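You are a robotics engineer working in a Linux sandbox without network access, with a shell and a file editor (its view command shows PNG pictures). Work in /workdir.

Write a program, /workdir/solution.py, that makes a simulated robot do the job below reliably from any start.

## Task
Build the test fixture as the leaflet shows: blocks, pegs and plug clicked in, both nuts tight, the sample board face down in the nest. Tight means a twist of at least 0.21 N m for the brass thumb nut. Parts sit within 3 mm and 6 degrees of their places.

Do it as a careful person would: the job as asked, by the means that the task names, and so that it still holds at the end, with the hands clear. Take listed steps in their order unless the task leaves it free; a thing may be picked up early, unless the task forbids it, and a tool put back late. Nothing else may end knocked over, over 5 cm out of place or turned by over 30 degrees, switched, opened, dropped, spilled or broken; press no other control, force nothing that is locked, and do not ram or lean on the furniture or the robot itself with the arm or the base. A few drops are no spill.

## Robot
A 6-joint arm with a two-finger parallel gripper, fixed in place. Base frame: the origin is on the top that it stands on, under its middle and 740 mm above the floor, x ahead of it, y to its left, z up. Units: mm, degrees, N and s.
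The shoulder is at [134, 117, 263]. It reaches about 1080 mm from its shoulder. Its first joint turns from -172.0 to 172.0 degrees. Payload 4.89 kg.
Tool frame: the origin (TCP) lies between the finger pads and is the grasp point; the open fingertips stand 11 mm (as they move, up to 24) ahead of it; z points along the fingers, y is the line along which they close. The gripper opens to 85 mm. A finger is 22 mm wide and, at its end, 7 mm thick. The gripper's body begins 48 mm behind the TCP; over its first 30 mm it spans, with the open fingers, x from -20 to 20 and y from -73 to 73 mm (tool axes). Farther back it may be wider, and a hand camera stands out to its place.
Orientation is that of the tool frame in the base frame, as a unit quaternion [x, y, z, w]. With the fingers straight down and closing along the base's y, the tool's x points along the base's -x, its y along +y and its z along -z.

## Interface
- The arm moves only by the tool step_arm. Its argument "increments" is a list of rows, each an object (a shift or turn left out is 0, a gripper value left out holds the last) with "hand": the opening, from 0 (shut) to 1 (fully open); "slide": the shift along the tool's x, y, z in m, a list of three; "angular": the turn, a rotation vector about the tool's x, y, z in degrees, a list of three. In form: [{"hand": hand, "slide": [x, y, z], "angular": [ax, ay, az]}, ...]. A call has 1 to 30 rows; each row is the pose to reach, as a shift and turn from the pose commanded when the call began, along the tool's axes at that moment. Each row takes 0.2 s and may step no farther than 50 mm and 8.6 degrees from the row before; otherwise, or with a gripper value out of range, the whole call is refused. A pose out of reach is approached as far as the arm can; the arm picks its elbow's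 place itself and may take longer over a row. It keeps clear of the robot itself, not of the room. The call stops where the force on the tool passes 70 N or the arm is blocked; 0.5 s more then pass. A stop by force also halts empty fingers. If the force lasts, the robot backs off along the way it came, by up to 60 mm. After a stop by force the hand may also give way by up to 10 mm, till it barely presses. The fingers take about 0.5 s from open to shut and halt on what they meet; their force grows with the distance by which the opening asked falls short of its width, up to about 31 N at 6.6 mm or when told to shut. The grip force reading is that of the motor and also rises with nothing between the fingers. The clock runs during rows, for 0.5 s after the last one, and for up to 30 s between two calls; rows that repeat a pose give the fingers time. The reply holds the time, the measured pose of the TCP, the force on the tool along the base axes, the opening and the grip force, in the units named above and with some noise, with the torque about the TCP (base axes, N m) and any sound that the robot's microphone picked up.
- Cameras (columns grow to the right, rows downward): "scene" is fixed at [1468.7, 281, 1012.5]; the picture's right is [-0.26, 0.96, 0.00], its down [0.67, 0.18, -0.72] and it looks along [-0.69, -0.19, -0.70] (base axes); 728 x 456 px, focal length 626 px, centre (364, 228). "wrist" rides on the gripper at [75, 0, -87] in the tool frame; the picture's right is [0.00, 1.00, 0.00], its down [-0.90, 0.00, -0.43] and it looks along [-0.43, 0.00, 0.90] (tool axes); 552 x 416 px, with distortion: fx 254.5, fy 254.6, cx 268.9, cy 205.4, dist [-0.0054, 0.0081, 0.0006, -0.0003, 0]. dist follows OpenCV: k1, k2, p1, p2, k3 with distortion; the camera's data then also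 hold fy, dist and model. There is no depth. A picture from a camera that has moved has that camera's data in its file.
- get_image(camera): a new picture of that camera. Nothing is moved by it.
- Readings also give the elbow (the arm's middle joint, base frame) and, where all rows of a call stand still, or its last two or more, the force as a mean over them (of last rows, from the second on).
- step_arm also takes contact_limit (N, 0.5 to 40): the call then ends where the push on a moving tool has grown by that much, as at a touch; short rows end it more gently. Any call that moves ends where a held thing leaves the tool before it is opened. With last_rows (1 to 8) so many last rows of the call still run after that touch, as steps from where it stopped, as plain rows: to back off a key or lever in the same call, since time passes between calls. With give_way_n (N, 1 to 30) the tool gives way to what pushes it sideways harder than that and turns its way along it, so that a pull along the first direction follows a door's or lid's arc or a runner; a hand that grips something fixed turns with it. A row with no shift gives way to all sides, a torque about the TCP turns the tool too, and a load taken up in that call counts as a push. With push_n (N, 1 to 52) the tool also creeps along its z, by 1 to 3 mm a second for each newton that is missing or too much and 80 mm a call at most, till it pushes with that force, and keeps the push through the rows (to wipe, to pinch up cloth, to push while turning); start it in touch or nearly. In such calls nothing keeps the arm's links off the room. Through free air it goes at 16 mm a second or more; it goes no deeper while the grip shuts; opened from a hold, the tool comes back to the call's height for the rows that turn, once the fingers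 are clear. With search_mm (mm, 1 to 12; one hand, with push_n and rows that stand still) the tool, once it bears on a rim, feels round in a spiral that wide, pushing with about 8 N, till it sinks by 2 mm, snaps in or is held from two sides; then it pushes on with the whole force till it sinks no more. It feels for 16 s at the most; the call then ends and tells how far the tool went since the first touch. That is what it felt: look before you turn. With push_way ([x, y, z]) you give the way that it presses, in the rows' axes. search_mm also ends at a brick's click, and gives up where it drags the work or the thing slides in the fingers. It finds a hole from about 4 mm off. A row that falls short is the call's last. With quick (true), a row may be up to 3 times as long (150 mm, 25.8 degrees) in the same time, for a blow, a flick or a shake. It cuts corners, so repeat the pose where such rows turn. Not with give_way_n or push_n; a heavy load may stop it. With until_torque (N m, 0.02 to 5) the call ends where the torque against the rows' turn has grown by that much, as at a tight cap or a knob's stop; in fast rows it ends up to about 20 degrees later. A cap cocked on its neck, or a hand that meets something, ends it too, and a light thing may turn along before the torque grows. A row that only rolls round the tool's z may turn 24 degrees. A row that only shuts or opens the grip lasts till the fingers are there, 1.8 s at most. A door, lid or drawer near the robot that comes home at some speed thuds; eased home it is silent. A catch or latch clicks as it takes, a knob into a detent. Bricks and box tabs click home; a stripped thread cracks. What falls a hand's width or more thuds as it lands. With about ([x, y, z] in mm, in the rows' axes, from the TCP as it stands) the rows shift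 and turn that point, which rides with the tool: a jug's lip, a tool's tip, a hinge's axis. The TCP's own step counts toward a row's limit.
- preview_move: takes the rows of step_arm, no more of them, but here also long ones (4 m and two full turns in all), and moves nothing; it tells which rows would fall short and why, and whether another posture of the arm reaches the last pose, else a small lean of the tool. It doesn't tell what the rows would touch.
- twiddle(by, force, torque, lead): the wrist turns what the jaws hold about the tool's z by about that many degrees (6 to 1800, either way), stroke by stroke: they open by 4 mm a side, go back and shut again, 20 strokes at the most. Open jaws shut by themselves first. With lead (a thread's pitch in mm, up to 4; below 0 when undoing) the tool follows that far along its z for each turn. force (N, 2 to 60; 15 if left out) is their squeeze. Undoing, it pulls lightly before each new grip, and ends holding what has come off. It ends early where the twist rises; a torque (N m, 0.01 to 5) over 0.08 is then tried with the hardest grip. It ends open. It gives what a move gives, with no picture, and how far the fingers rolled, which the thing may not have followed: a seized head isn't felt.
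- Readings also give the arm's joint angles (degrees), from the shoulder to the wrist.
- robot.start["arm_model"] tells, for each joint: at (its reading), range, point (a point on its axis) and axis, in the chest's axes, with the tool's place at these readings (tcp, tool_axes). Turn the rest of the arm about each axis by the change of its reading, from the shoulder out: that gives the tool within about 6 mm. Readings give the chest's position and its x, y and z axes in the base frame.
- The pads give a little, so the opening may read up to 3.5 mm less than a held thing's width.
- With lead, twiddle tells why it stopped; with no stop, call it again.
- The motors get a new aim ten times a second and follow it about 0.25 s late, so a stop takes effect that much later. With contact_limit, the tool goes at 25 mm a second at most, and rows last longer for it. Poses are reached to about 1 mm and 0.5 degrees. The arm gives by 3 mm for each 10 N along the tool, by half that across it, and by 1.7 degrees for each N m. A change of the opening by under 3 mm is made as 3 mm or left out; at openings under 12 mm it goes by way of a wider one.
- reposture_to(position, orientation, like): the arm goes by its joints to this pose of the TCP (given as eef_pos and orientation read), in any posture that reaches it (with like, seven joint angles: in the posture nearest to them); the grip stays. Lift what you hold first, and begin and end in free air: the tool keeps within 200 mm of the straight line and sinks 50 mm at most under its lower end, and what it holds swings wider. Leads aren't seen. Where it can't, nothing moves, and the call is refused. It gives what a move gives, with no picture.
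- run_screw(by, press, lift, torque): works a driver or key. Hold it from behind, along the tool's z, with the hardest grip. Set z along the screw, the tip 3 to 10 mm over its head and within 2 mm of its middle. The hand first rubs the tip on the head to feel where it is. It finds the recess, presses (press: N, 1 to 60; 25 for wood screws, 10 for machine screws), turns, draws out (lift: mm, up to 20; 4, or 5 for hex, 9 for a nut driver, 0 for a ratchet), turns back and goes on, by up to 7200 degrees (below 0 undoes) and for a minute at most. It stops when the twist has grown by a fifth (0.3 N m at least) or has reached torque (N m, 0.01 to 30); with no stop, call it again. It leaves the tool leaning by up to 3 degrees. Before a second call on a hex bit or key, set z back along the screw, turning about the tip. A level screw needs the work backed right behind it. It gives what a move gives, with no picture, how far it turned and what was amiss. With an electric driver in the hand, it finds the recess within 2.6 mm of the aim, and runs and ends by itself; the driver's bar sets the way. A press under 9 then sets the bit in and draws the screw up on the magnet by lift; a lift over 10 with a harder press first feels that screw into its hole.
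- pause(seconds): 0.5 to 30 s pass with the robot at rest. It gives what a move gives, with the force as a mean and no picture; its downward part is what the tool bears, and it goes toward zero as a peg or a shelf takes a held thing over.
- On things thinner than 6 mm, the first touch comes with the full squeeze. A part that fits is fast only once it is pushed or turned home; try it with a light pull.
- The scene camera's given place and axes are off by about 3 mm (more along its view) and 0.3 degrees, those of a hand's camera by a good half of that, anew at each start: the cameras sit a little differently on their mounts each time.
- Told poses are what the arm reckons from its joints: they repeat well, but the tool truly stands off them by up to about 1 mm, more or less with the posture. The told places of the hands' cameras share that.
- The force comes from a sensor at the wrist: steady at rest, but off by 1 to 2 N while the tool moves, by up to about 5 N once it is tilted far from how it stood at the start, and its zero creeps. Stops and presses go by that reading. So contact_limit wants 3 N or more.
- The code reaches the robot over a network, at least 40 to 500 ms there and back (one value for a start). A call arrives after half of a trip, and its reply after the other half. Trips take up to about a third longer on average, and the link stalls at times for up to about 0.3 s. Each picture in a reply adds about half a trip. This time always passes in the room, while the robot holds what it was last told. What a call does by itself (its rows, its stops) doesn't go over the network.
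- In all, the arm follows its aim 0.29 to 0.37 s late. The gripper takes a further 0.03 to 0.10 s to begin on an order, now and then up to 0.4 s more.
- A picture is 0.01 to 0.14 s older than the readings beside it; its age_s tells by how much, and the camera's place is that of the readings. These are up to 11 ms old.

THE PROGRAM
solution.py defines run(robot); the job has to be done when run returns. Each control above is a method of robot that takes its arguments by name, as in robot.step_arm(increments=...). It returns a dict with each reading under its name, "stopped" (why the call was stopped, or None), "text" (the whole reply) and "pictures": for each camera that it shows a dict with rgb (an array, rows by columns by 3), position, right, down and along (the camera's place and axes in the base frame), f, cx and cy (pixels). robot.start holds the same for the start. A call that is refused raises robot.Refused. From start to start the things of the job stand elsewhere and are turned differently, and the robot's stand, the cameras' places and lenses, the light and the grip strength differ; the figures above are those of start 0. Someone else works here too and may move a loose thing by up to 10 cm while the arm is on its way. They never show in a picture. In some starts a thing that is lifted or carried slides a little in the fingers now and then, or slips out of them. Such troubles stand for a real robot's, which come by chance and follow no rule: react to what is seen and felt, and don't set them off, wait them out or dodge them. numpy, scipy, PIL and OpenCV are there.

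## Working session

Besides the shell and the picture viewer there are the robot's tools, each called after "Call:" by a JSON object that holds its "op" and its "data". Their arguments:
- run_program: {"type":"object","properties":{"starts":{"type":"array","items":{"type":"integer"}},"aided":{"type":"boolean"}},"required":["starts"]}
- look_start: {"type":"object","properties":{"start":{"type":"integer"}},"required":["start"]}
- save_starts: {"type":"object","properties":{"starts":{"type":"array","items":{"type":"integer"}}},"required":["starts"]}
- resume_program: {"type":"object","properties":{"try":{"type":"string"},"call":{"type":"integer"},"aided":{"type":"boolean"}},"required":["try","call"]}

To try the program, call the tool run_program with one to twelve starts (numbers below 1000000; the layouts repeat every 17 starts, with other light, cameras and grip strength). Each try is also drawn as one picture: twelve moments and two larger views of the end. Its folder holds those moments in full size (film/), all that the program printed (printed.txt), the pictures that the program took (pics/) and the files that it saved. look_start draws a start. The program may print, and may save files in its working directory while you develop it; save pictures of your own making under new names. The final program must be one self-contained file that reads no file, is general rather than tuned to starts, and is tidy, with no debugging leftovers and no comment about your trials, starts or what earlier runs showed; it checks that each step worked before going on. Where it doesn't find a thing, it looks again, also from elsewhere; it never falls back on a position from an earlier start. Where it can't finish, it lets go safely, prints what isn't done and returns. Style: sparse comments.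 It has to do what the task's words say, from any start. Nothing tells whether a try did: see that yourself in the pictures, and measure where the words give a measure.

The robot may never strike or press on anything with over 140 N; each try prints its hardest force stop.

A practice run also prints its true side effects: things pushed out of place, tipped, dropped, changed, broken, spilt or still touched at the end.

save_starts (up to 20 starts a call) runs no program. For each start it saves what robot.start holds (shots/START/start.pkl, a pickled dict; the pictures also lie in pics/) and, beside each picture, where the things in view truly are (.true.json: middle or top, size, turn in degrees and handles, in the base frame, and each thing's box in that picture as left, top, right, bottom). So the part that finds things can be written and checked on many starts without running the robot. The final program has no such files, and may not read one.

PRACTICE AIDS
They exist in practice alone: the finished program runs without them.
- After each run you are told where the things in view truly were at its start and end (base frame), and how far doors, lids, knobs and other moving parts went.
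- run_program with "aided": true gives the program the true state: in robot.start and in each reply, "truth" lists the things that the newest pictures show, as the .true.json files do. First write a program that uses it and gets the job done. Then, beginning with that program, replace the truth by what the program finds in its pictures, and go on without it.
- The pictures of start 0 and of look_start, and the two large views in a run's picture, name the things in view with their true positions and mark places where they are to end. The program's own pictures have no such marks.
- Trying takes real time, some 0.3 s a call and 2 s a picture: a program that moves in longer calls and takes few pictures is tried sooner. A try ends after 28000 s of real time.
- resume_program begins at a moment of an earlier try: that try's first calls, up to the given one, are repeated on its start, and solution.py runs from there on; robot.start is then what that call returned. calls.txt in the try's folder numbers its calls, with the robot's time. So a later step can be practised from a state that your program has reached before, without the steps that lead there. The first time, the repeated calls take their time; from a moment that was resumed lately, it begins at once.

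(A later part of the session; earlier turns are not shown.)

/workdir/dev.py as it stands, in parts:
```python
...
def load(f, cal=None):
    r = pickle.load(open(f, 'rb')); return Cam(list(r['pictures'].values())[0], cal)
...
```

Call:
{"op": "resume_program", "data": {"try": "runs/009_start0", "call": 180, "aided": true}}

```text
start 0: the program ran to its end; ended at 492 s after 34 calls; force stops 0; side effects: none; picture: runs/011_start0/film.png
truly, at the start (base frame, mm): nest plate middle [645.0, 337.0, 16.0], turned 25.0 degrees; green spring middle [683.0, 158.0, 19.0], turned 41.0 degrees; green spring middle [713.0, 184.0, 19.0], turned 41.0 degrees; green spring middle [743.0, 210.0, 19.0], turned 41.0 degrees; green spring middle [774.0, 236.0, 19.0], turned 41.0 degrees; sample board middle [284.0, -3.0, 19.0], turned -61.0 degrees; red probe block middle [318.0, -185.0, 23.0], turned 43.0 degrees; yellow probe block middle [374.0, -134.0, 23.0], turned 43.0 degrees; blue probe block middle [262.0, -236.0, 23.0], turned 43.0 degrees; coil coupler middle [290.0, -211.0, 19.0], turned 43.0 degrees; brass thumb nut middle [842.0, 229.0, 21.0], turned 41.0 degrees; brass thumb nut middle [810.0, 267.0, 21.0], turned 41.0 degrees; white guide peg middle [715.0, 120.0, 18.0], turned 41.0 degrees; white guide peg middle [745.0, 146.0, 18.0], turned 41.0 degrees; white guide peg middle [776.0, 172.0, 18.0], turned 41.0 degrees; white guide peg middle [806.0, 198.0, 18.0], turned 41.0 degrees
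truly, at the end (base frame, mm): nest plate middle [452.0, 71.0, 72.0], turned 45.0 degrees; sample board middle [284.0, -3.0, 19.0], turned -61.0 degrees; red probe block middle [432.0, 50.0, 43.0], turned 45.0 degrees; yellow probe block middle [444.0, 62.0, 43.0], turned 46.0 degrees; blue probe block middle [456.0, 74.0, 43.0], turned 44.0 degrees; coil coupler middle [478.0, 85.0, 39.0], turned 45.0 degrees; brass thumb nut middle [431.0, -21.0, 73.0], turned -70.0 degrees; brass thumb nut middle [810.0, 267.0, 21.0], turned 41.0 degrees; white guide peg middle [715.0, 120.0, 18.0], turned 41.0 degrees; white guide peg middle [745.0, 146.0, 18.0], turned 41.0 degrees; white guide peg middle [776.0, 172.0, 18.0], turned 41.0 degrees; white guide peg middle [806.0, 198.0, 18.0], turned 41.0 degrees; coding plug middle [346.0, -159.0, 27.0], turned 43.0 degrees; sample rest middle [284.0, -3.0, 7.0], turned 29.0 degrees; probe block holder middle [318.0, -185.0, 7.0], turned 43.0 degrees; leaflet middle [306.0, 357.0, 133.0], turned 39.0 degrees
.5 [430.4, -20.8, 97.4] [0.719, -0.695, 0.0, -0.001] [0.3, 0.2, -0.7] [-0.02, 0.04, 0.05] 28.0 30.8 | 
449.1 [430.6, -20.8, 97.2] [-0.375, 0.927, -0.001, 0.0] [0.1, -0.8, 0.0] [0.09, 0.0, 0.04] 28.0 31.2 | 
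450.7 [430.6, -20.9, 97.0] [0.034, 0.999, -0.001, 0.0] [0.4, -0.3, -0.7] [0.03, 0.07, 0.05] 28.0 30.5 | 
452.4 [430.6, -21.1, 96.9] [0.438, 0.899, 0.0, -0.001] [-0.7, -0.3, 2.1] [-0.06, 0.01, 0.04] 27.6 30.8 | 
454.0 [430.6, -21.0, 96.9] [0.766, 0.643, -0.001, -0.001] [-0.1, 0.5, 1.6] [-0.09, 0.1, 0.05] 27.6 31.3 | 
455.6 [430.5, -20.9, 96.7] [0.961, 0.275, -0.001, 0.0] [-0.9, 0.1, 2.1] [0.02, 0.02, 0.04] 27.6 31.3 | 
    brass thumb nut [431.0, -21.0, 75.0] 27.0 0 [67.0, 82.0]
457.5 [430.3, -21.0, 96.0] [0.962, 0.274, -0.001, 0.0] [0.3, -0.1, -1.1] [0.02, 0.06, 0.01] 38.0 0.1 | 
464.4 [430.4, -21.1, 95.8] [0.94, -0.342, 0.001, -0.002] [-0.6, -2.2, -0.7] [0.05, 0.02, -0.01] 27.6 31.0 | 
466.1 [430.3, -21.0, 95.6] [0.719, -0.695, 0.002, -0.001] [-0.1, -0.5, -0.8] [0.08, 0.01, 0.04] 27.6 30.9 | 
467.7 [430.2, -21.0, 95.5] [-0.375, 0.927, -0.001, 0.002] [-0.2, -0.1, -1.3] [0.01, 0.01, 0.03] 27.6 30.2 | 
469.3 [430.2, -20.6, 95.5] [0.035, 0.999, -0.001, 0.002] [-0.3, 0.9, -1.4] [-0.04, -0.02, 0.03] 27.6 31.4 | 
471.1 [430.3, -20.5, 95.3] [0.439, 0.898, -0.001, 0.002] [0.5, 0.1, -0.4] [-0.05, 0.17, 0.04] 27.6 31.7 | 
472.8 [430.4, -20.6, 95.2] [0.766, 0.643, 0.0, -0.001] [0.8, -0.5, -1.7] [0.05, 0.08, 0.04] 27.6 31.2 | 
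474.6 [430.5, -20.6, 95.0] [0.961, 0.276, 0.0, 0.0] [0.1, 0.3, -0.9] [-0.04, 0.02, 0.04] 27.6 31.2 | 
    brass thumb nut [431.0, -21.0, 74.0] 100.0 0 [66.0, 81.0]
476.6 [430.5, -20.6, 95.0] [0.962, 0.275, 0.0, 0.0] [-0.1, 0.2, -1.2] [-0.02, -0.01, 0.02] 37.6 0.1 | 
483.2 [430.9, -21.2, 94.6] [0.939, -0.344, 0.0, -0.001] [1.0, 0.5, -1.3] [-0.03, 0.12, 0.03] 27.6 30.7 | 
484.8 [430.5, -21.3, 94.4] [0.72, -0.694, 0.0, 0.001] [-1.8, 0.2, 0.5] [-0.07, -0.08, 0.04] 27.6 30.8 | 
486.6 [430.0, -21.0, 94.3] [-0.372, 0.928, -0.001, 0.0] [-3.4, -1.5, 0.1] [0.05, 0.16, 0.03] 27.6 30.9 | 
488.2 [429.9, -20.5, 94.2] [0.036, 0.999, -0.001, -0.001] [-3.1, -1.2, 0.1] [0.1, 0.12, 0.08] 27.6 30.8 | 
489.8 [430.1, -20.5, 94.1] [0.286, 0.958, 0.001, 0.002] [-0.9, -1.6, -1.6] [0.03, 0.16, -0.11] 27.6 30.8 | stopped in row 3: the torque grew by the amount asked; the commanded pose is now the measured
    brass thumb nut [431.0, -21.0, 73.0] -70.0 0 [66.0, 81.0]
491.8 [430.3, -20.6, 94.1] [0.269, 0.963, 0.0, 0.002] [-0.1, -0.2, -1.6] [0.02, 0.01, 0.01] 37.6 0.0 |
```

```bash
cd /workdir && ls && ls src runs && cat src/lib0.py
```

```text
cal0.npy
dev.py
m1.py
m2.py
m3.py
pics
runs
sheet.py
shots
solution.py
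src
start0
v
runs:
002_start4
003_start0
004_start0
005_start0
006_start0
007_start0
008_start0
009_start0
010_start0
011_start0

src:
ex1.py
ex2.py
ex3.py
ex4.py
ex5.py
ex6.py
ex7.py
ex8.py
lib0.py
import numpy as np, cv2, pickle
from scipy.spatial.transform import Rotation as Rot

def rot(axis, deg):
    if isinstance(axis, str):
        return Rot.from_euler(axis, deg, degrees=True).as_matrix()
    a = np.array(axis, float)
    return Rot.from_rotvec(a / np.linalg.norm(a) * deg, degrees=True).as_matrix()

def down_rot(yaw):
    c, s = np.cos(np.radians(yaw)), np.sin(np.radians(yaw))
    return np.array([[-c, -s, 0], [-s, c, 0], [0, 0, -1.0]])

def brief(r):
    return '; '.join(l for l in r['text'].split('\n') if not l.startswith(('chest', 'elbow', 'joints allow')))

class Arm:
    def __init__(self, robot):
        self.robot = robot
        self.take(robot.start)
    def take(self, r):
        self.last = r
        if 'eef_pos' in r:
            self.p = np.array(r['eef_pos'], float)
            self.R = Rot.from_quat(r['orientation']).as_matrix()
        return r
    def row(self, p, R):
        return dict(slide=list(self.R.T @ (np.array(p, float) - self.p) / 1000), angular=list(Rot.from_matrix(self.R.T @ R).as_rotvec(degrees=True)))
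    def preview(self, p, R):
        return self.robot.preview_move(increments=[self.row(p, R)])
    def go(self, p, R=None, hand=None, step=45.0, turn=8.0, hold=0, **kw):
        R = self.R if R is None else R
        p = np.array(p, float)
        while True:
            d = self.R.T @ (p - self.p)
            w = Rot.from_matrix(self.R.T @ R).as_rotvec(degrees=True)
            n = max(1, int(np.ceil(max(np.linalg.norm(d) / step, np.linalg.norm(w) / turn))))
            m = min(n, 30 - hold)
            rows = [dict(slide=list(d * k / n / 1000), angular=list(w * k / n)) for k in list(range(1, m + 1)) + [m] * hold]
            if hand is not None:
                for r in rows: r['hand'] = hand
            r = self.take(self.robot.step_arm(increments=rows, **kw))
            if r['stopped'] or (m == n and np.linalg.norm(p - self.p) > 5):
                print('stopped', r['stopped'], brief(r))
                return r
            if m == n:
                return r
    def snap(self, name, cam='wrist'):
        r = self.robot.get_image(camera=cam)
        r['tcp'] = self.p; r['R'] = self.R
        pickle.dump(r, open(f'{name}.pkl', 'wb'))
        cv2.imwrite(f'{name}.png', r['pictures'][cam]['rgb'][..., ::-1])
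        return r
    def look(self, name, target, dist, y, tilt=0):
        R = down_rot(y) @ rot('y', tilt)
        along = R @ np.array([-0.43, 0, 0.903])
        cam = np.array(target) - along * dist
        p = cam - R @ np.array([75, 0, -87.])
        self.go(p, R, hold=2)
        self.snap(name)

def ik(p, R, flip):
    z = R[:, 2]
    w2 = np.array(p, float) - 242 * z - [60, 0, 263]
    r = np.hypot(w2[0], w2[1])
    if r < 140: return None
    j1 = np.degrees(np.arctan2(w2[1], w2[0]) - np.arcsin(134 / r))
    Rl = rot('z', -j1) @ R
    w2 = rot('z', -j1) @ w2
    z = Rl[:, 2]
    s = -1 if flip else 1
    j6 = s * np.degrees(np.arccos(np.clip(z[1], -1, 1)))
    psi = np.degrees(np.arctan2(-s * z[0], -s * z[2]))
    M = (rot('y', psi) @ rot('x', 90 - j6) @ np.diag([-1, 1, -1.])).T @ Rl
    j7 = np.degrees(np.arctan2(M[1, 0], M[0, 0]))
    w1 = w2 - 100 * rot('y', psi)[:, 0]
    d = np.hypot(w1[0], w1[2])
    c = (d * d - 425 ** 2 - 392 ** 2) / (2 * 425 * 392)
    if abs(c) > 1: return None
    j4 = np.arccos(c)
    j2 = np.degrees(np.arctan2(w1[0], w1[2]) - np.arctan2(392 * np.sin(j4), 425 + 392 * c))
    j4 = np.degrees(j4)
    j5 = (j2 + j4 - psi + 76) % 360 - 76
    return np.array([j1, j2, 0, j4, j5, j6, j7])

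def P(pose, X, Y, z):
    return np.array([pose[0], pose[1], z]) + rot('z', pose[2]) @ [X, Y, 0]
BASE = (464.39, 82.89, 45); TA = (317.9, -184.19, 42.57); TB = (762.85, 194.15, 40.5); NEST = (644.54, 337.05, 25.24)
def ext(w): return 10.7 + np.sqrt(57.15**2 - (w / 2 - 5.5)**2) - 43.5
def short(r):
    return ' '.join(str(r.get(k)) for k in ('time', 'eef_pos', 'orientation', 'wrist_force', 'torque', 'opening', 'grip_force')) + ' | ' + '; '.join(l for l in r['text'].split('\n') if not l.startswith(('chest', 'elbow', 'joint', 'eef', 'orient', 'wrist_f', 'torque', 'opening', 'grip_f', 'time', 'mean f')))
def settle(A, p, R, tol=0.25, log=False):
    A.go(p, R, hold=1, step=25)
    errs = []
    for i in range(5):
        e = np.array(p) - A.p; errs.append(round(float(np.hypot(*e[:2])), 2))
        if np.hypot(*e[:2]) < tol: break
        A.go(p, R, hold=1)
    if log: print('settle', errs, Rot.from_matrix(A.R.T @ R).as_rotvec(degrees=True).round(2))
def grip(A, w):
    return A.take(A.robot.step_arm(increments=[dict(hand=w / 85)]))
def up(A, d, step=20):
    n = int(np.ceil(abs(d) / step))
    return A.take(A.robot.step_arm(increments=[dict(slide=list(A.R.T @ [0, 0, d * k / n / 1000])) for k in range(1, n + 1)]))
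def pick(A, p, yaw, w, extra=12):
    R = down_rot(yaw)
    A.go([p[0], p[1], 140], R, hand=(w + extra) / 85)
    settle(A, [p[0], p[1], p[2] + ext(w)], R, 0.4, True)
    print('grip', short(grip(A, 0)))
    up(A, 14, 3); up(A, 90, 30)
def truth(A, name, n=9):
    for t in [t for t in A.robot.get_image(camera='scene')['truth'] if name in t['name']][:n]:
        if name in t['name']: print('   ', t['name'], t['centre'], t['yaw'], t['tilt'], t['foot_top_z'])

def settle(A, p, R, tol=0.7, log=False):
    A.go(p, R, hold=1, step=25)
    errs = []
    for i in range(3):
        e = np.array(p) - A.p; errs.append(round(float(np.hypot(*e[:2])), 2))
        if np.abs(e[:2]).max() < 0.6: break
        A.go(p, R, hold=1)
    if log: print('settle', errs, Rot.from_matrix(A.R.T @ R).as_rotvec(degrees=True).round(2))

def align(a, b):
    v = np.cross(a, b); s = np.linalg.norm(v)
    return np.eye(3) if s < 1e-9 else rot(v, np.degrees(np.arctan2(s, a @ b)))

def path(p0, R0, p1, R1, step=45., turn=8.):
    q0, q1 = ik(p0, R0, 0), ik(p1, R1, 0)
    tilt = Rot.from_matrix(align(R0[:, 2], R1[:, 2])).as_rotvec()
    n = 1
    while True:
        out = []
        for t in np.arange(1, n + 1) / n:
            p = p0 + t * (p1 - p0)
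            R = Rot.from_rotvec(tilt * t).as_matrix() @ R0
            R = R @ rot('z', q0[6] + t * (q1[6] - q0[6]) - ik(p, R, 0)[6])
            out.append((p, R))
        prev = [(p0, R0)] + out
        if all(np.linalg.norm(a[0] - b[0]) <= step and np.degrees(Rot.from_matrix(a[1].T @ b[1]).magnitude()) <= turn for a, b in zip(prev, out)):
            return out
        n += 1 + n // 4

def go(self, p, R=None, hand=None, step=45.0, turn=8.0, hold=0, **kw):
    R = self.R if R is None else R
    p = np.array(p, float)
    while True:
        way = path(self.p, self.R, p, R, step, turn)
        m = min(len(way), 20)
        rows = [self.row(*w) for w in way[:m] + [way[m - 1]] * hold]
        if hand is not None:
            for r in rows: r['hand'] = hand
        r = self.take(self.robot.step_arm(increments=rows, **kw))
        if r['stopped'] or 'out of reach' in r['text']:
            print('stopped', short(r))
            return r
        if m == len(way):
            return r
Arm.go = go
```

```bash
cd /workdir && cat dev.py && cat src/ex8.py && cat sheet.py
```

```text
import numpy as np, cv2, pickle
from scipy.spatial.transform import Rotation as Rot
from scipy.optimize import least_squares
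from scipy import ndimage
np.set_printoptions(suppress=True, precision=2, linewidth=160)
def rz(d): return Rot.from_euler('z', d, degrees=True).as_matrix()
class Cam:
    def __init__(s, pic, cal=None):
        s.rgb = pic['rgb']; s.c0 = np.array(pic['position'], float)
        M = np.array([pic['right'], pic['down'], pic['along']], float)
        u, _, vt = np.linalg.svd(M); s.M0 = u @ vt
        s.f = np.array([pic['f'], pic.get('fy', pic['f'])]); s.o = np.array([pic['cx'], pic['cy']]); s.d = pic.get('dist', [0] * 5)
        s.set(np.zeros(6) if cal is None else cal)
    def set(s, cal):
        s.c = s.c0 + s.M0.T @ cal[:3]; s.M = Rot.from_rotvec(cal[3:6], degrees=True).as_matrix() @ s.M0
    def proj(s, P):
        q = (np.asarray(P, float) - s.c) @ s.M.T
        x, y = q[..., 0] / q[..., 2], q[..., 1] / q[..., 2]
        k1, k2, p1, p2, k3 = s.d; r2 = x * x + y * y; g = 1 + r2 * (k1 + r2 * (k2 + r2 * k3))
        return np.stack([x * g + 2 * p1 * x * y + p2 * (r2 + 2 * x * x), y * g + p1 * (r2 + 2 * y * y) + 2 * p2 * x * y], -1) * s.f + s.o
    def ortho(s, c, yaw, z, w, h, res):
        X, Y = np.meshgrid(np.arange(-w / 2, w / 2 + 1e-6, res), np.arange(h / 2, -h / 2 - 1e-6, -res))
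        P = np.stack([X, Y, np.zeros_like(X)], -1) @ rz(yaw).T + [c[0], c[1], z]
        uv = s.proj(P).astype(np.float32)
        return cv2.remap(s.rgb, uv[..., 0], uv[..., 1], cv2.INTER_CUBIC)
def load(f, cal=None):
    r = pickle.load(open(f, 'rb')); return Cam(list(r['pictures'].values())[0], cal)
def grid(im, w, h, res, step=10):
    im = im.copy()
    for x in np.arange(-(w // 2 // step) * step, w / 2, step):
        u = int(round((x + w / 2) / res)); cv2.line(im, (u, 0), (u, 8), (255, 0, 0), 1)
        if x % (2 * step) == 0: cv2.putText(im, '%d' % x, (u - 10, 20), 0, 0.35, (255, 0, 0), 1)
        for y in np.arange(-(h // 2 // step) * step, h / 2, step):
            v = int(round((h / 2 - y) / res)); cv2.circle(im, (u, v), 1, (255, 0, 0), -1)
    for y in np.arange(-(h // 2 // step) * step, h / 2, step):
        v = int(round((h / 2 - y) / res))
        if y % (2 * step) == 0: cv2.putText(im, '%d' % y, (2, v + 4), 0, 0.35, (255, 0, 0), 1)
    return im
def save(name, ims, cols=1):
    h = max(i.shape[0] for i in ims); w = max(i.shape[1] for i in ims)
    S = np.zeros(((len(ims) + cols - 1) // cols * h, cols * w, 3), np.uint8)
    for k, im in enumerate(ims): S[k // cols * h:k // cols * h + im.shape[0], k % cols * w:k % cols * w + im.shape[1]] = im
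    cv2.imwrite(name, S[..., ::-1])

def seg(a, b, step=2.0, trim=1.2, n=None):
    a, b = np.array(a, float), np.array(b, float); L = np.linalg.norm(b - a); t = (b - a) / L
    s = np.linspace(trim / L, 1 - trim / L, n or max(2, int(L / step)))
    return np.hstack([a + s[:, None] * (b - a), np.tile(t, (len(s), 1))])
def rect(x, y, w, h, z, n=8):
    c = [(x - w / 2, y - h / 2, z), (x + w / 2, y - h / 2, z), (x + w / 2, y + h / 2, z), (x - w / 2, y + h / 2, z)]
    return np.vstack([seg(c[i], c[(i + 1) % 4], n=n) for i in range(4)])
def circ(x, y, r, z, n=24):
    a = np.arange(n) * 2 * np.pi / n
    return np.stack([x + r * np.cos(a), y + r * np.sin(a), np.full(n, z), -np.sin(a), np.cos(a), 0 * a], 1)
def place(E, x, y, yaw, z=0):
    R = rz(yaw); return np.hstack([E[:, :3] @ R.T + [x, y, z], E[:, 3:] @ R.T])
FM = np.zeros((416, 552), np.uint8)
cv2.fillPoly(FM, [np.array([(0, 305), (60, 305), (135, 245), (158, 237), (183, 237), (188, 275), (160, 345), (185, 362), (355, 362), (378, 345), (350, 275), (355, 237), (380, 237), (402, 245), (480, 305), (552, 305), (552, 416), (0, 416)])], 1)
def find(cam, E, R, pol=None):
    uv = cam.proj(E[:, :3]); t = cam.proj(E[:, :3] + 0.5 * E[:, 3:]) - uv; t /= np.linalg.norm(t, axis=1)[:, None] + 1e-9
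    n = np.stack([-t[:, 1], t[:, 0]], 1)
    s = np.arange(-R - 1, R + 1.01, 0.25)
    if not hasattr(cam, 'sm'): cam.sm = cv2.GaussianBlur(cam.rgb.astype(np.float32), (0, 0), 0.6)
    prof = 0
    for o in (-1, 0, 1):
        P = (uv[:, None] + s[None, :, None] * n[:, None] + o * t[:, None]).astype(np.float32)
        prof = prof + cv2.remap(cam.sm, P[..., 0], P[..., 1], cv2.INTER_CUBIC) / 3
    g = (prof[:, 6:] - prof[:, :-6]); s = s[3:-3]
    m = np.linalg.norm(g, axis=2) if pol is None else np.maximum(0, g @ pol)
    k = np.argmax(m * np.exp(-0.5 * (s / (1.2 * R)) ** 2), 1); i = np.arange(len(k))
    for _ in range(4):
        k = np.clip(k, 1, len(s) - 2); k = k + (m[i, k + 1] > m[i, k]) - (m[i, k - 1] > np.maximum(m[i, k], m[i, k + 1])) * 1
    ok = (k > 0) & (k < len(s) - 1); k = np.clip(k, 1, len(s) - 2)
    a, b, c = m[i, k - 1], m[i, k], m[i, k + 1]
    off = s[k] + 0.25 * np.clip(0.5 * (a - c) / np.minimum(a - 2 * b + c, -1e-6), -1, 1)
    ui = np.round(uv).astype(int); ins = (ui[:, 0] > 5) & (ui[:, 0] < 546) & (ui[:, 1] > 5) & (ui[:, 1] < 410)
    ok &= ins & (FM[np.clip(ui[:, 1], 0, 415), np.clip(ui[:, 0], 0, 551)] == 0) & (b > 8)
    return uv + off[:, None] * n, n, ok
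def fit(cams, model, p0, Rs=(5, 3, 2, 2), cal=None, freecal=False, pol=None, prior=None):
    keys = list(p0); x = np.array([p0[k] for k in keys] + (list(cal) if freecal else []), float); x0 = x.copy()
    def ap(x):
        for c in cams: c.set(x[len(keys):] if freecal else cal)
        return model(**dict(zip(keys, x)))
    for R in Rs:
        E = ap(x); obs = [find(c, E, R, pol) for c in cams]
        def res(x):
            E = ap(x)
            return np.concatenate([((c.proj(E[ok, :3]) - q[ok]) * n[ok]).sum(1) for c, (q, n, ok) in zip(cams, obs)] + [0.02 * (x - x0)])
        x = least_squares(res, x, loss='cauchy', f_scale=0.4).x
    r = res(x)
    print({k: round(float(v), 2) for k, v in zip(keys, x)}, 'cal', x[len(keys):], 'mad', np.median(abs(r)).round(3), len(r))
    return dict(zip(keys, x)), x[len(keys):]
def run(robot):
    A = Arm(robot)
    print(short(A.last))
    print(A.last['joint angles'], A.last.get("joints allow a turn about the tool's z of"))
    c = P(BASE, -97.5, -50, 0)
    up(A, 40)
    A.go([c[0], c[1], 135], down_rot(90), hand=40 / 85)
    A.go([c[0], c[1], 135], down_rot(140))
    settle(A, [c[0], c[1], 97], down_rot(140), log=True)
    print(short(grip(A, 0)))
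    for s in range(3):
        for i in range(6):
            r = A.take(robot.step_arm(increments=[dict(angular=[0, 0, 16 * k], slide=[0, 0, 0.00125 * 16 * k / 360]) for k in (1, 2, 3)], until_torque=0.3))
            print(short(r)[:200])
            if r['stopped']: break
        truth(A, 'nut', 1)
        print(short(grip(A, 38)))
        if r['stopped']: break
        A.take(robot.step_arm(increments=[dict(angular=[0, 0, -18 * k]) for k in range(1, 9)]))
        A.take(robot.step_arm(increments=[dict(angular=[0, 0, -18 * k]) for k in range(1, 9)]))
        print(short(grip(A, 0)))
import sys, cv2, numpy as np
# sheet.py out cols scale rot files...
out, cols, sc, rot = sys.argv[1], int(sys.argv[2]), float(sys.argv[3]), int(sys.argv[4])
ims = []
for f in sys.argv[5:]:
    crop = None
    if ':' in f:
        f, c = f.split(':'); crop = list(map(int, c.split(',')))
    im = cv2.imread(f)
    if crop: im = im[crop[1]:crop[3], crop[0]:crop[2]]
    if rot: im = im[::-1, ::-1]
    im = cv2.resize(im, None, fx=sc, fy=sc, interpolation=cv2.INTER_CUBIC if sc >= 1 else cv2.INTER_AREA)
    cv2.putText(im, f.split('/')[-1][:-4], (4, 14), 0, 0.45, (0, 0, 255), 1)
    ims.append(im)
h = max(i.shape[0] for i in ims); w = max(i.shape[1] for i in ims)
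rows = (len(ims) + cols - 1) // cols
S = np.zeros((rows * h, cols * w, 3), np.uint8)
for k, im in enumerate(ims):
    S[k // cols * h:k // cols * h + im.shape[0], k % cols * w:k % cols * w + im.shape[1]] = im
cv2.imwrite(out, S)
```

View /workdir/start0/pics/000_scene.png

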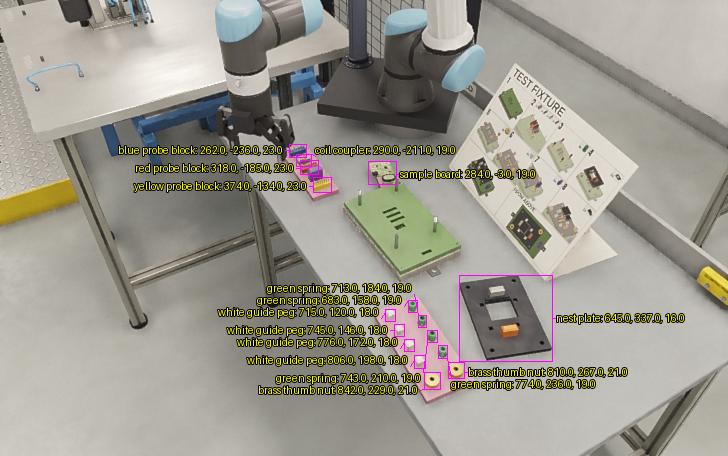

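```bash
cd /workdir && cat src/ex6.py && echo ------- && cat src/ex7.py && ls shots/0 shots/0/pics 2>/dev/null; ls v | head -80; python -c "
import json,glob
t=json.load(open(glob.glob('shots/0/**/*scene*.true.json',recursive=True)[0]));print(json.dumps(t)[:1500])"
```

```text
def run(robot):
    A = Arm(robot)
    R = down_rot(45)
    A.go(P(BASE, 0, 0, 150), R, hold=1)
    # exact relative commands in base axes
    def rel(pts):
        return A.take(robot.step_arm(increments=[dict(slide=list(R.T @ np.array(d, float) / 1000)) for d in pts]))
    rel([[0, 0, 0]])
    p0 = A.p.copy()
    for ax in range(2):
        c = np.zeros(3); out = []
        for s in [1] * 6 + [-1] * 12 + [1] * 6:
            d = np.zeros(3); d[ax] = 0.25 * s; c += d
            rel([d]); out.append('%.2f:%.1f' % (c[ax], (A.p - p0)[ax]))
        print(ax, ' '.join(out))
    rng = np.random.default_rng(0)
    for mode in ('plain', 'descend', 'dither'):
        out = []
        for i in range(7):
            d = rng.normal(size=3) * 10
            rel([d]); 
            if mode == 'plain': rel([-d, -d])
            if mode == 'descend': rel([-d + [0, 0, 10], -d + [0, 0, 5], -d + [0, 0, 2], -d, -d])
            if mode == 'dither': rel([-d + 1.6 * 0.82**k * np.array([np.cos(k * 1.57), np.sin(k * 1.57), 0]) for k in range(12)] + [-d, -d])
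            out.append(str((A.p - p0).round(1)) + str(Rot.from_matrix(A.R @ R.T).as_rotvec(degrees=True).round(1)))
        print(mode, ' '.join(out))
-------
def run(robot):
    A = Arm(robot)
    settle(A, P(BASE, -67.5, 0, 130), down_rot(135), log=True)
    for i in range(7):
        r = A.take(robot.step_arm(increments=[dict(slide=[0, 0, 0.001 * k]) for k in range(1, 6)], contact_limit=8)); print(short(r)[:150])
        if r['stopped']: break
    A.snap('pl3')
    print(short(grip(A, 28))); up(A, 70)
    truth(A, 'nest')
    for k, (X, Y) in enumerate(((-97.5, -50), (62.5, 50))):
        print('== nut', k)
        pick(A, P(TB, 82.5, -25 + 50 * k, 17), TB[2] + 90, 27.5)
        if k == 0: A.snap('nut')
        A.go(P(BASE, X, Y, 150), down_rot(45))
        settle(A, P(BASE, X, Y, 86 + 4 + ext(27.5)), down_rot(45), log=True)
        print(short(A.take(robot.step_arm(increments=[{}] * 3, push_n=6, search_mm=2))))
        truth(A, 'nut')
        for i in range(8):
            r = A.take(robot.twiddle(by=720, force=15, torque=0.3, lead=1.5)); print(short(r))
            truth(A, 'nut')
            if r['stopped']: break
        A.snap(f'nut{k}')
        up(A, 60)
shots/0:
pics
start.pkl

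shots/0/pics:
000_scene.json
000_scene.png
000_scene.true.json
000_wrist.json
000_wrist.png
000_wrist.true.json
a.png
b.png
leaf0.png
sheet0.png
sheet1.png
sheet2.png
{"time_s": 0.0, "things": [{"name": "nest plate", "centre": [645.0, 337.0, 16.0], "size": [190.0, 130.0, 32.0], "yaw": 25.0, "tilt": 0, "foot_top_z": [0.0, 32.0], "box": [459, 275, 552, 361]}, {"name": "green spring", "centre": [683.0, 158.0, 19.0], "size": [16.0, 16.0, 22.0], "yaw": 41.0, "tilt": 0, "foot_top_z": [8.0, 30.0], "box": [408, 300, 417, 312]}, {"name": "green spring", "centre": [713.0, 184.0, 19.0], "size": [16.0, 16.0, 22.0], "yaw": 41.0, "tilt": 0, "foot_top_z": [8.0, 30.0], "box": [418, 315, 426, 327]}, {"name": "green spring", "centre": [743.0, 210.0, 19.0], "size": [16.0, 16.0, 22.0], "yaw": 41.0, "tilt": 0, "foot_top_z": [8.0, 30.0], "box": [427, 330, 437, 342]}, {"name": "green spring", "centre": [774.0, 236.0, 19.0], "size": [16.0, 16.0, 22.0], "yaw": 41.0, "tilt": 0, "foot_top_z": [8.0, 30.0], "box": [438, 345, 447, 358]}, {"name": "sample board", "centre": [284.0, -3.0, 19.0], "size": [56.0, 84.0, 10.0], "yaw": -61.0, "tilt": 0, "foot_top_z": [14.0, 25.0], "box": [368, 161, 396, 184]}, {"name": "red probe block", "centre": [318.0, -185.0, 23.0], "size": [12.0, 44.0, 34.0], "yaw": 43.0, "tilt": 0, "foot_top_z": [6.0, 40.0], "box": [300, 160, 318, 174]}, {"name": "yellow probe block", "centre": [374.0, -134.0, 23.0], "size": [12.0, 44.0, 34.0], "yaw": 43.0, "tilt": 0, "foot_top_z": [6.0, 40.0], "box": [313, 177, 331, 192]}, {"name": "blue probe block", "centre": [262.0, -236.0, 23.0], "size": [12.0, 44.0, 34.0], "yaw": 43.0, "tilt": 0, "foot_top_z": [6.0,
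```

```bash
cd /workdir && python - <<'E'
import pickle,cv2,numpy as np
ims=[]
for s in range(17):
    r=pickle.load(open(f'shots/{s}/start.pkl','rb'))
    im=r['pictures']['scene']['rgb'][...,::-1].copy()
    im=cv2.resize(im,None,fx=0.66,fy=0.66,interpolation=cv2.INTER_AREA)
    cv2.putText(im,str(s),(5,20),0,0.7,(0,0,255),2)
    ims.append(im)
    print(s,np.round(r['pictures']['scene']['position']),r['pictures']['scene']['f'],r['eef_pos'],r['orientation'],r['pictures']['wrist']['f'])
h,w=ims[0].shape[:2]
S=np.zeros((5*h,4*w,3),np.uint8)
for k,im in enumerate(ims): S[k//4*h:k//4*h+h,k%4*w:k%4*w+w]=im
cv2.imwrite('v/all.png',S)
E
```

```text
0 [1469.  281. 1012.] 626.4 [589.9, -177.2, 271.2] [0.001, 1.0, 0.0, -0.001] 254.5
1 [603. 243. 718.] 481.1 [96.2, -508.7, 306.0] [0.0, 1.0, 0.0, 0.0] 254.5
2 [1214.  363.  751.] 484.9 [611.7, 242.5, 352.5] [0.0, 1.0, 0.0, 0.0] 254.5
3 [1169.   86.  891.] 549.0 [613.8, 229.7, 353.8] [-0.001, 1.0, 0.0, 0.001] 254.5
4 [ 777. -660.  749.] 582.2 [476.2, 342.9, 275.4] [0.0, 1.0, 0.0, -0.001] 254.5
5 [1120.  436.  822.] 507.1 [508.8, 481.8, 352.5] [0.0, 1.0, 0.0, 0.0] 254.5
6 [1426.  347. 1064.] 626.4 [609.2, 254.5, 352.9] [0.0, 1.0, 0.0, 0.0] 254.5
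7 [1230.  203.  764.] 489.9 [613.6, 229.2, 352.9] [0.0, 1.0, 0.0, 0.0] 254.5
8 [949.  -2. 698.] 565.6 [272.1, -391.7, 297.5] [0.0, 1.0, 0.0, 0.0] 254.5
9 [1363.  280.  503.] 539.0 [596.5, 250.2, 380.9] [-0.001, 1.0, 0.0, 0.0] 254.5
10 [1202.  236.  845.] 469.2 [607.2, 130.2, 359.7] [-0.001, 1.0, -0.001, -0.001] 254.5
11 [ 930. -916.  781.] 582.9 [498.1, -95.4, 355.7] [0.0, 1.0, 0.0, 0.001] 254.5
12 [1264.  609.  440.] 587.3 [610.5, 249.3, 353.2] [0.0, 1.0, -0.001, 0.001] 254.5
13 [1246.  152.  796.] 508.1 [617.8, 200.3, 353.1] [0.0, 1.0, 0.0, 0.0] 254.5
14 [1204.  252.  782.] 518.4 [472.3, 223.6, 155.0] [0.0, 1.0, 0.0, 0.0] 254.5
15 [1181.  335.  738.] 510.1 [619.4, 183.4, 352.9] [0.0, 1.0, 0.0, 0.0] 254.5
16 [1508.  116. 1066.] 626.4 [467.5, 15.0, 325.9] [-0.001, 1.0, 0.0, 0.0] 254.5
```

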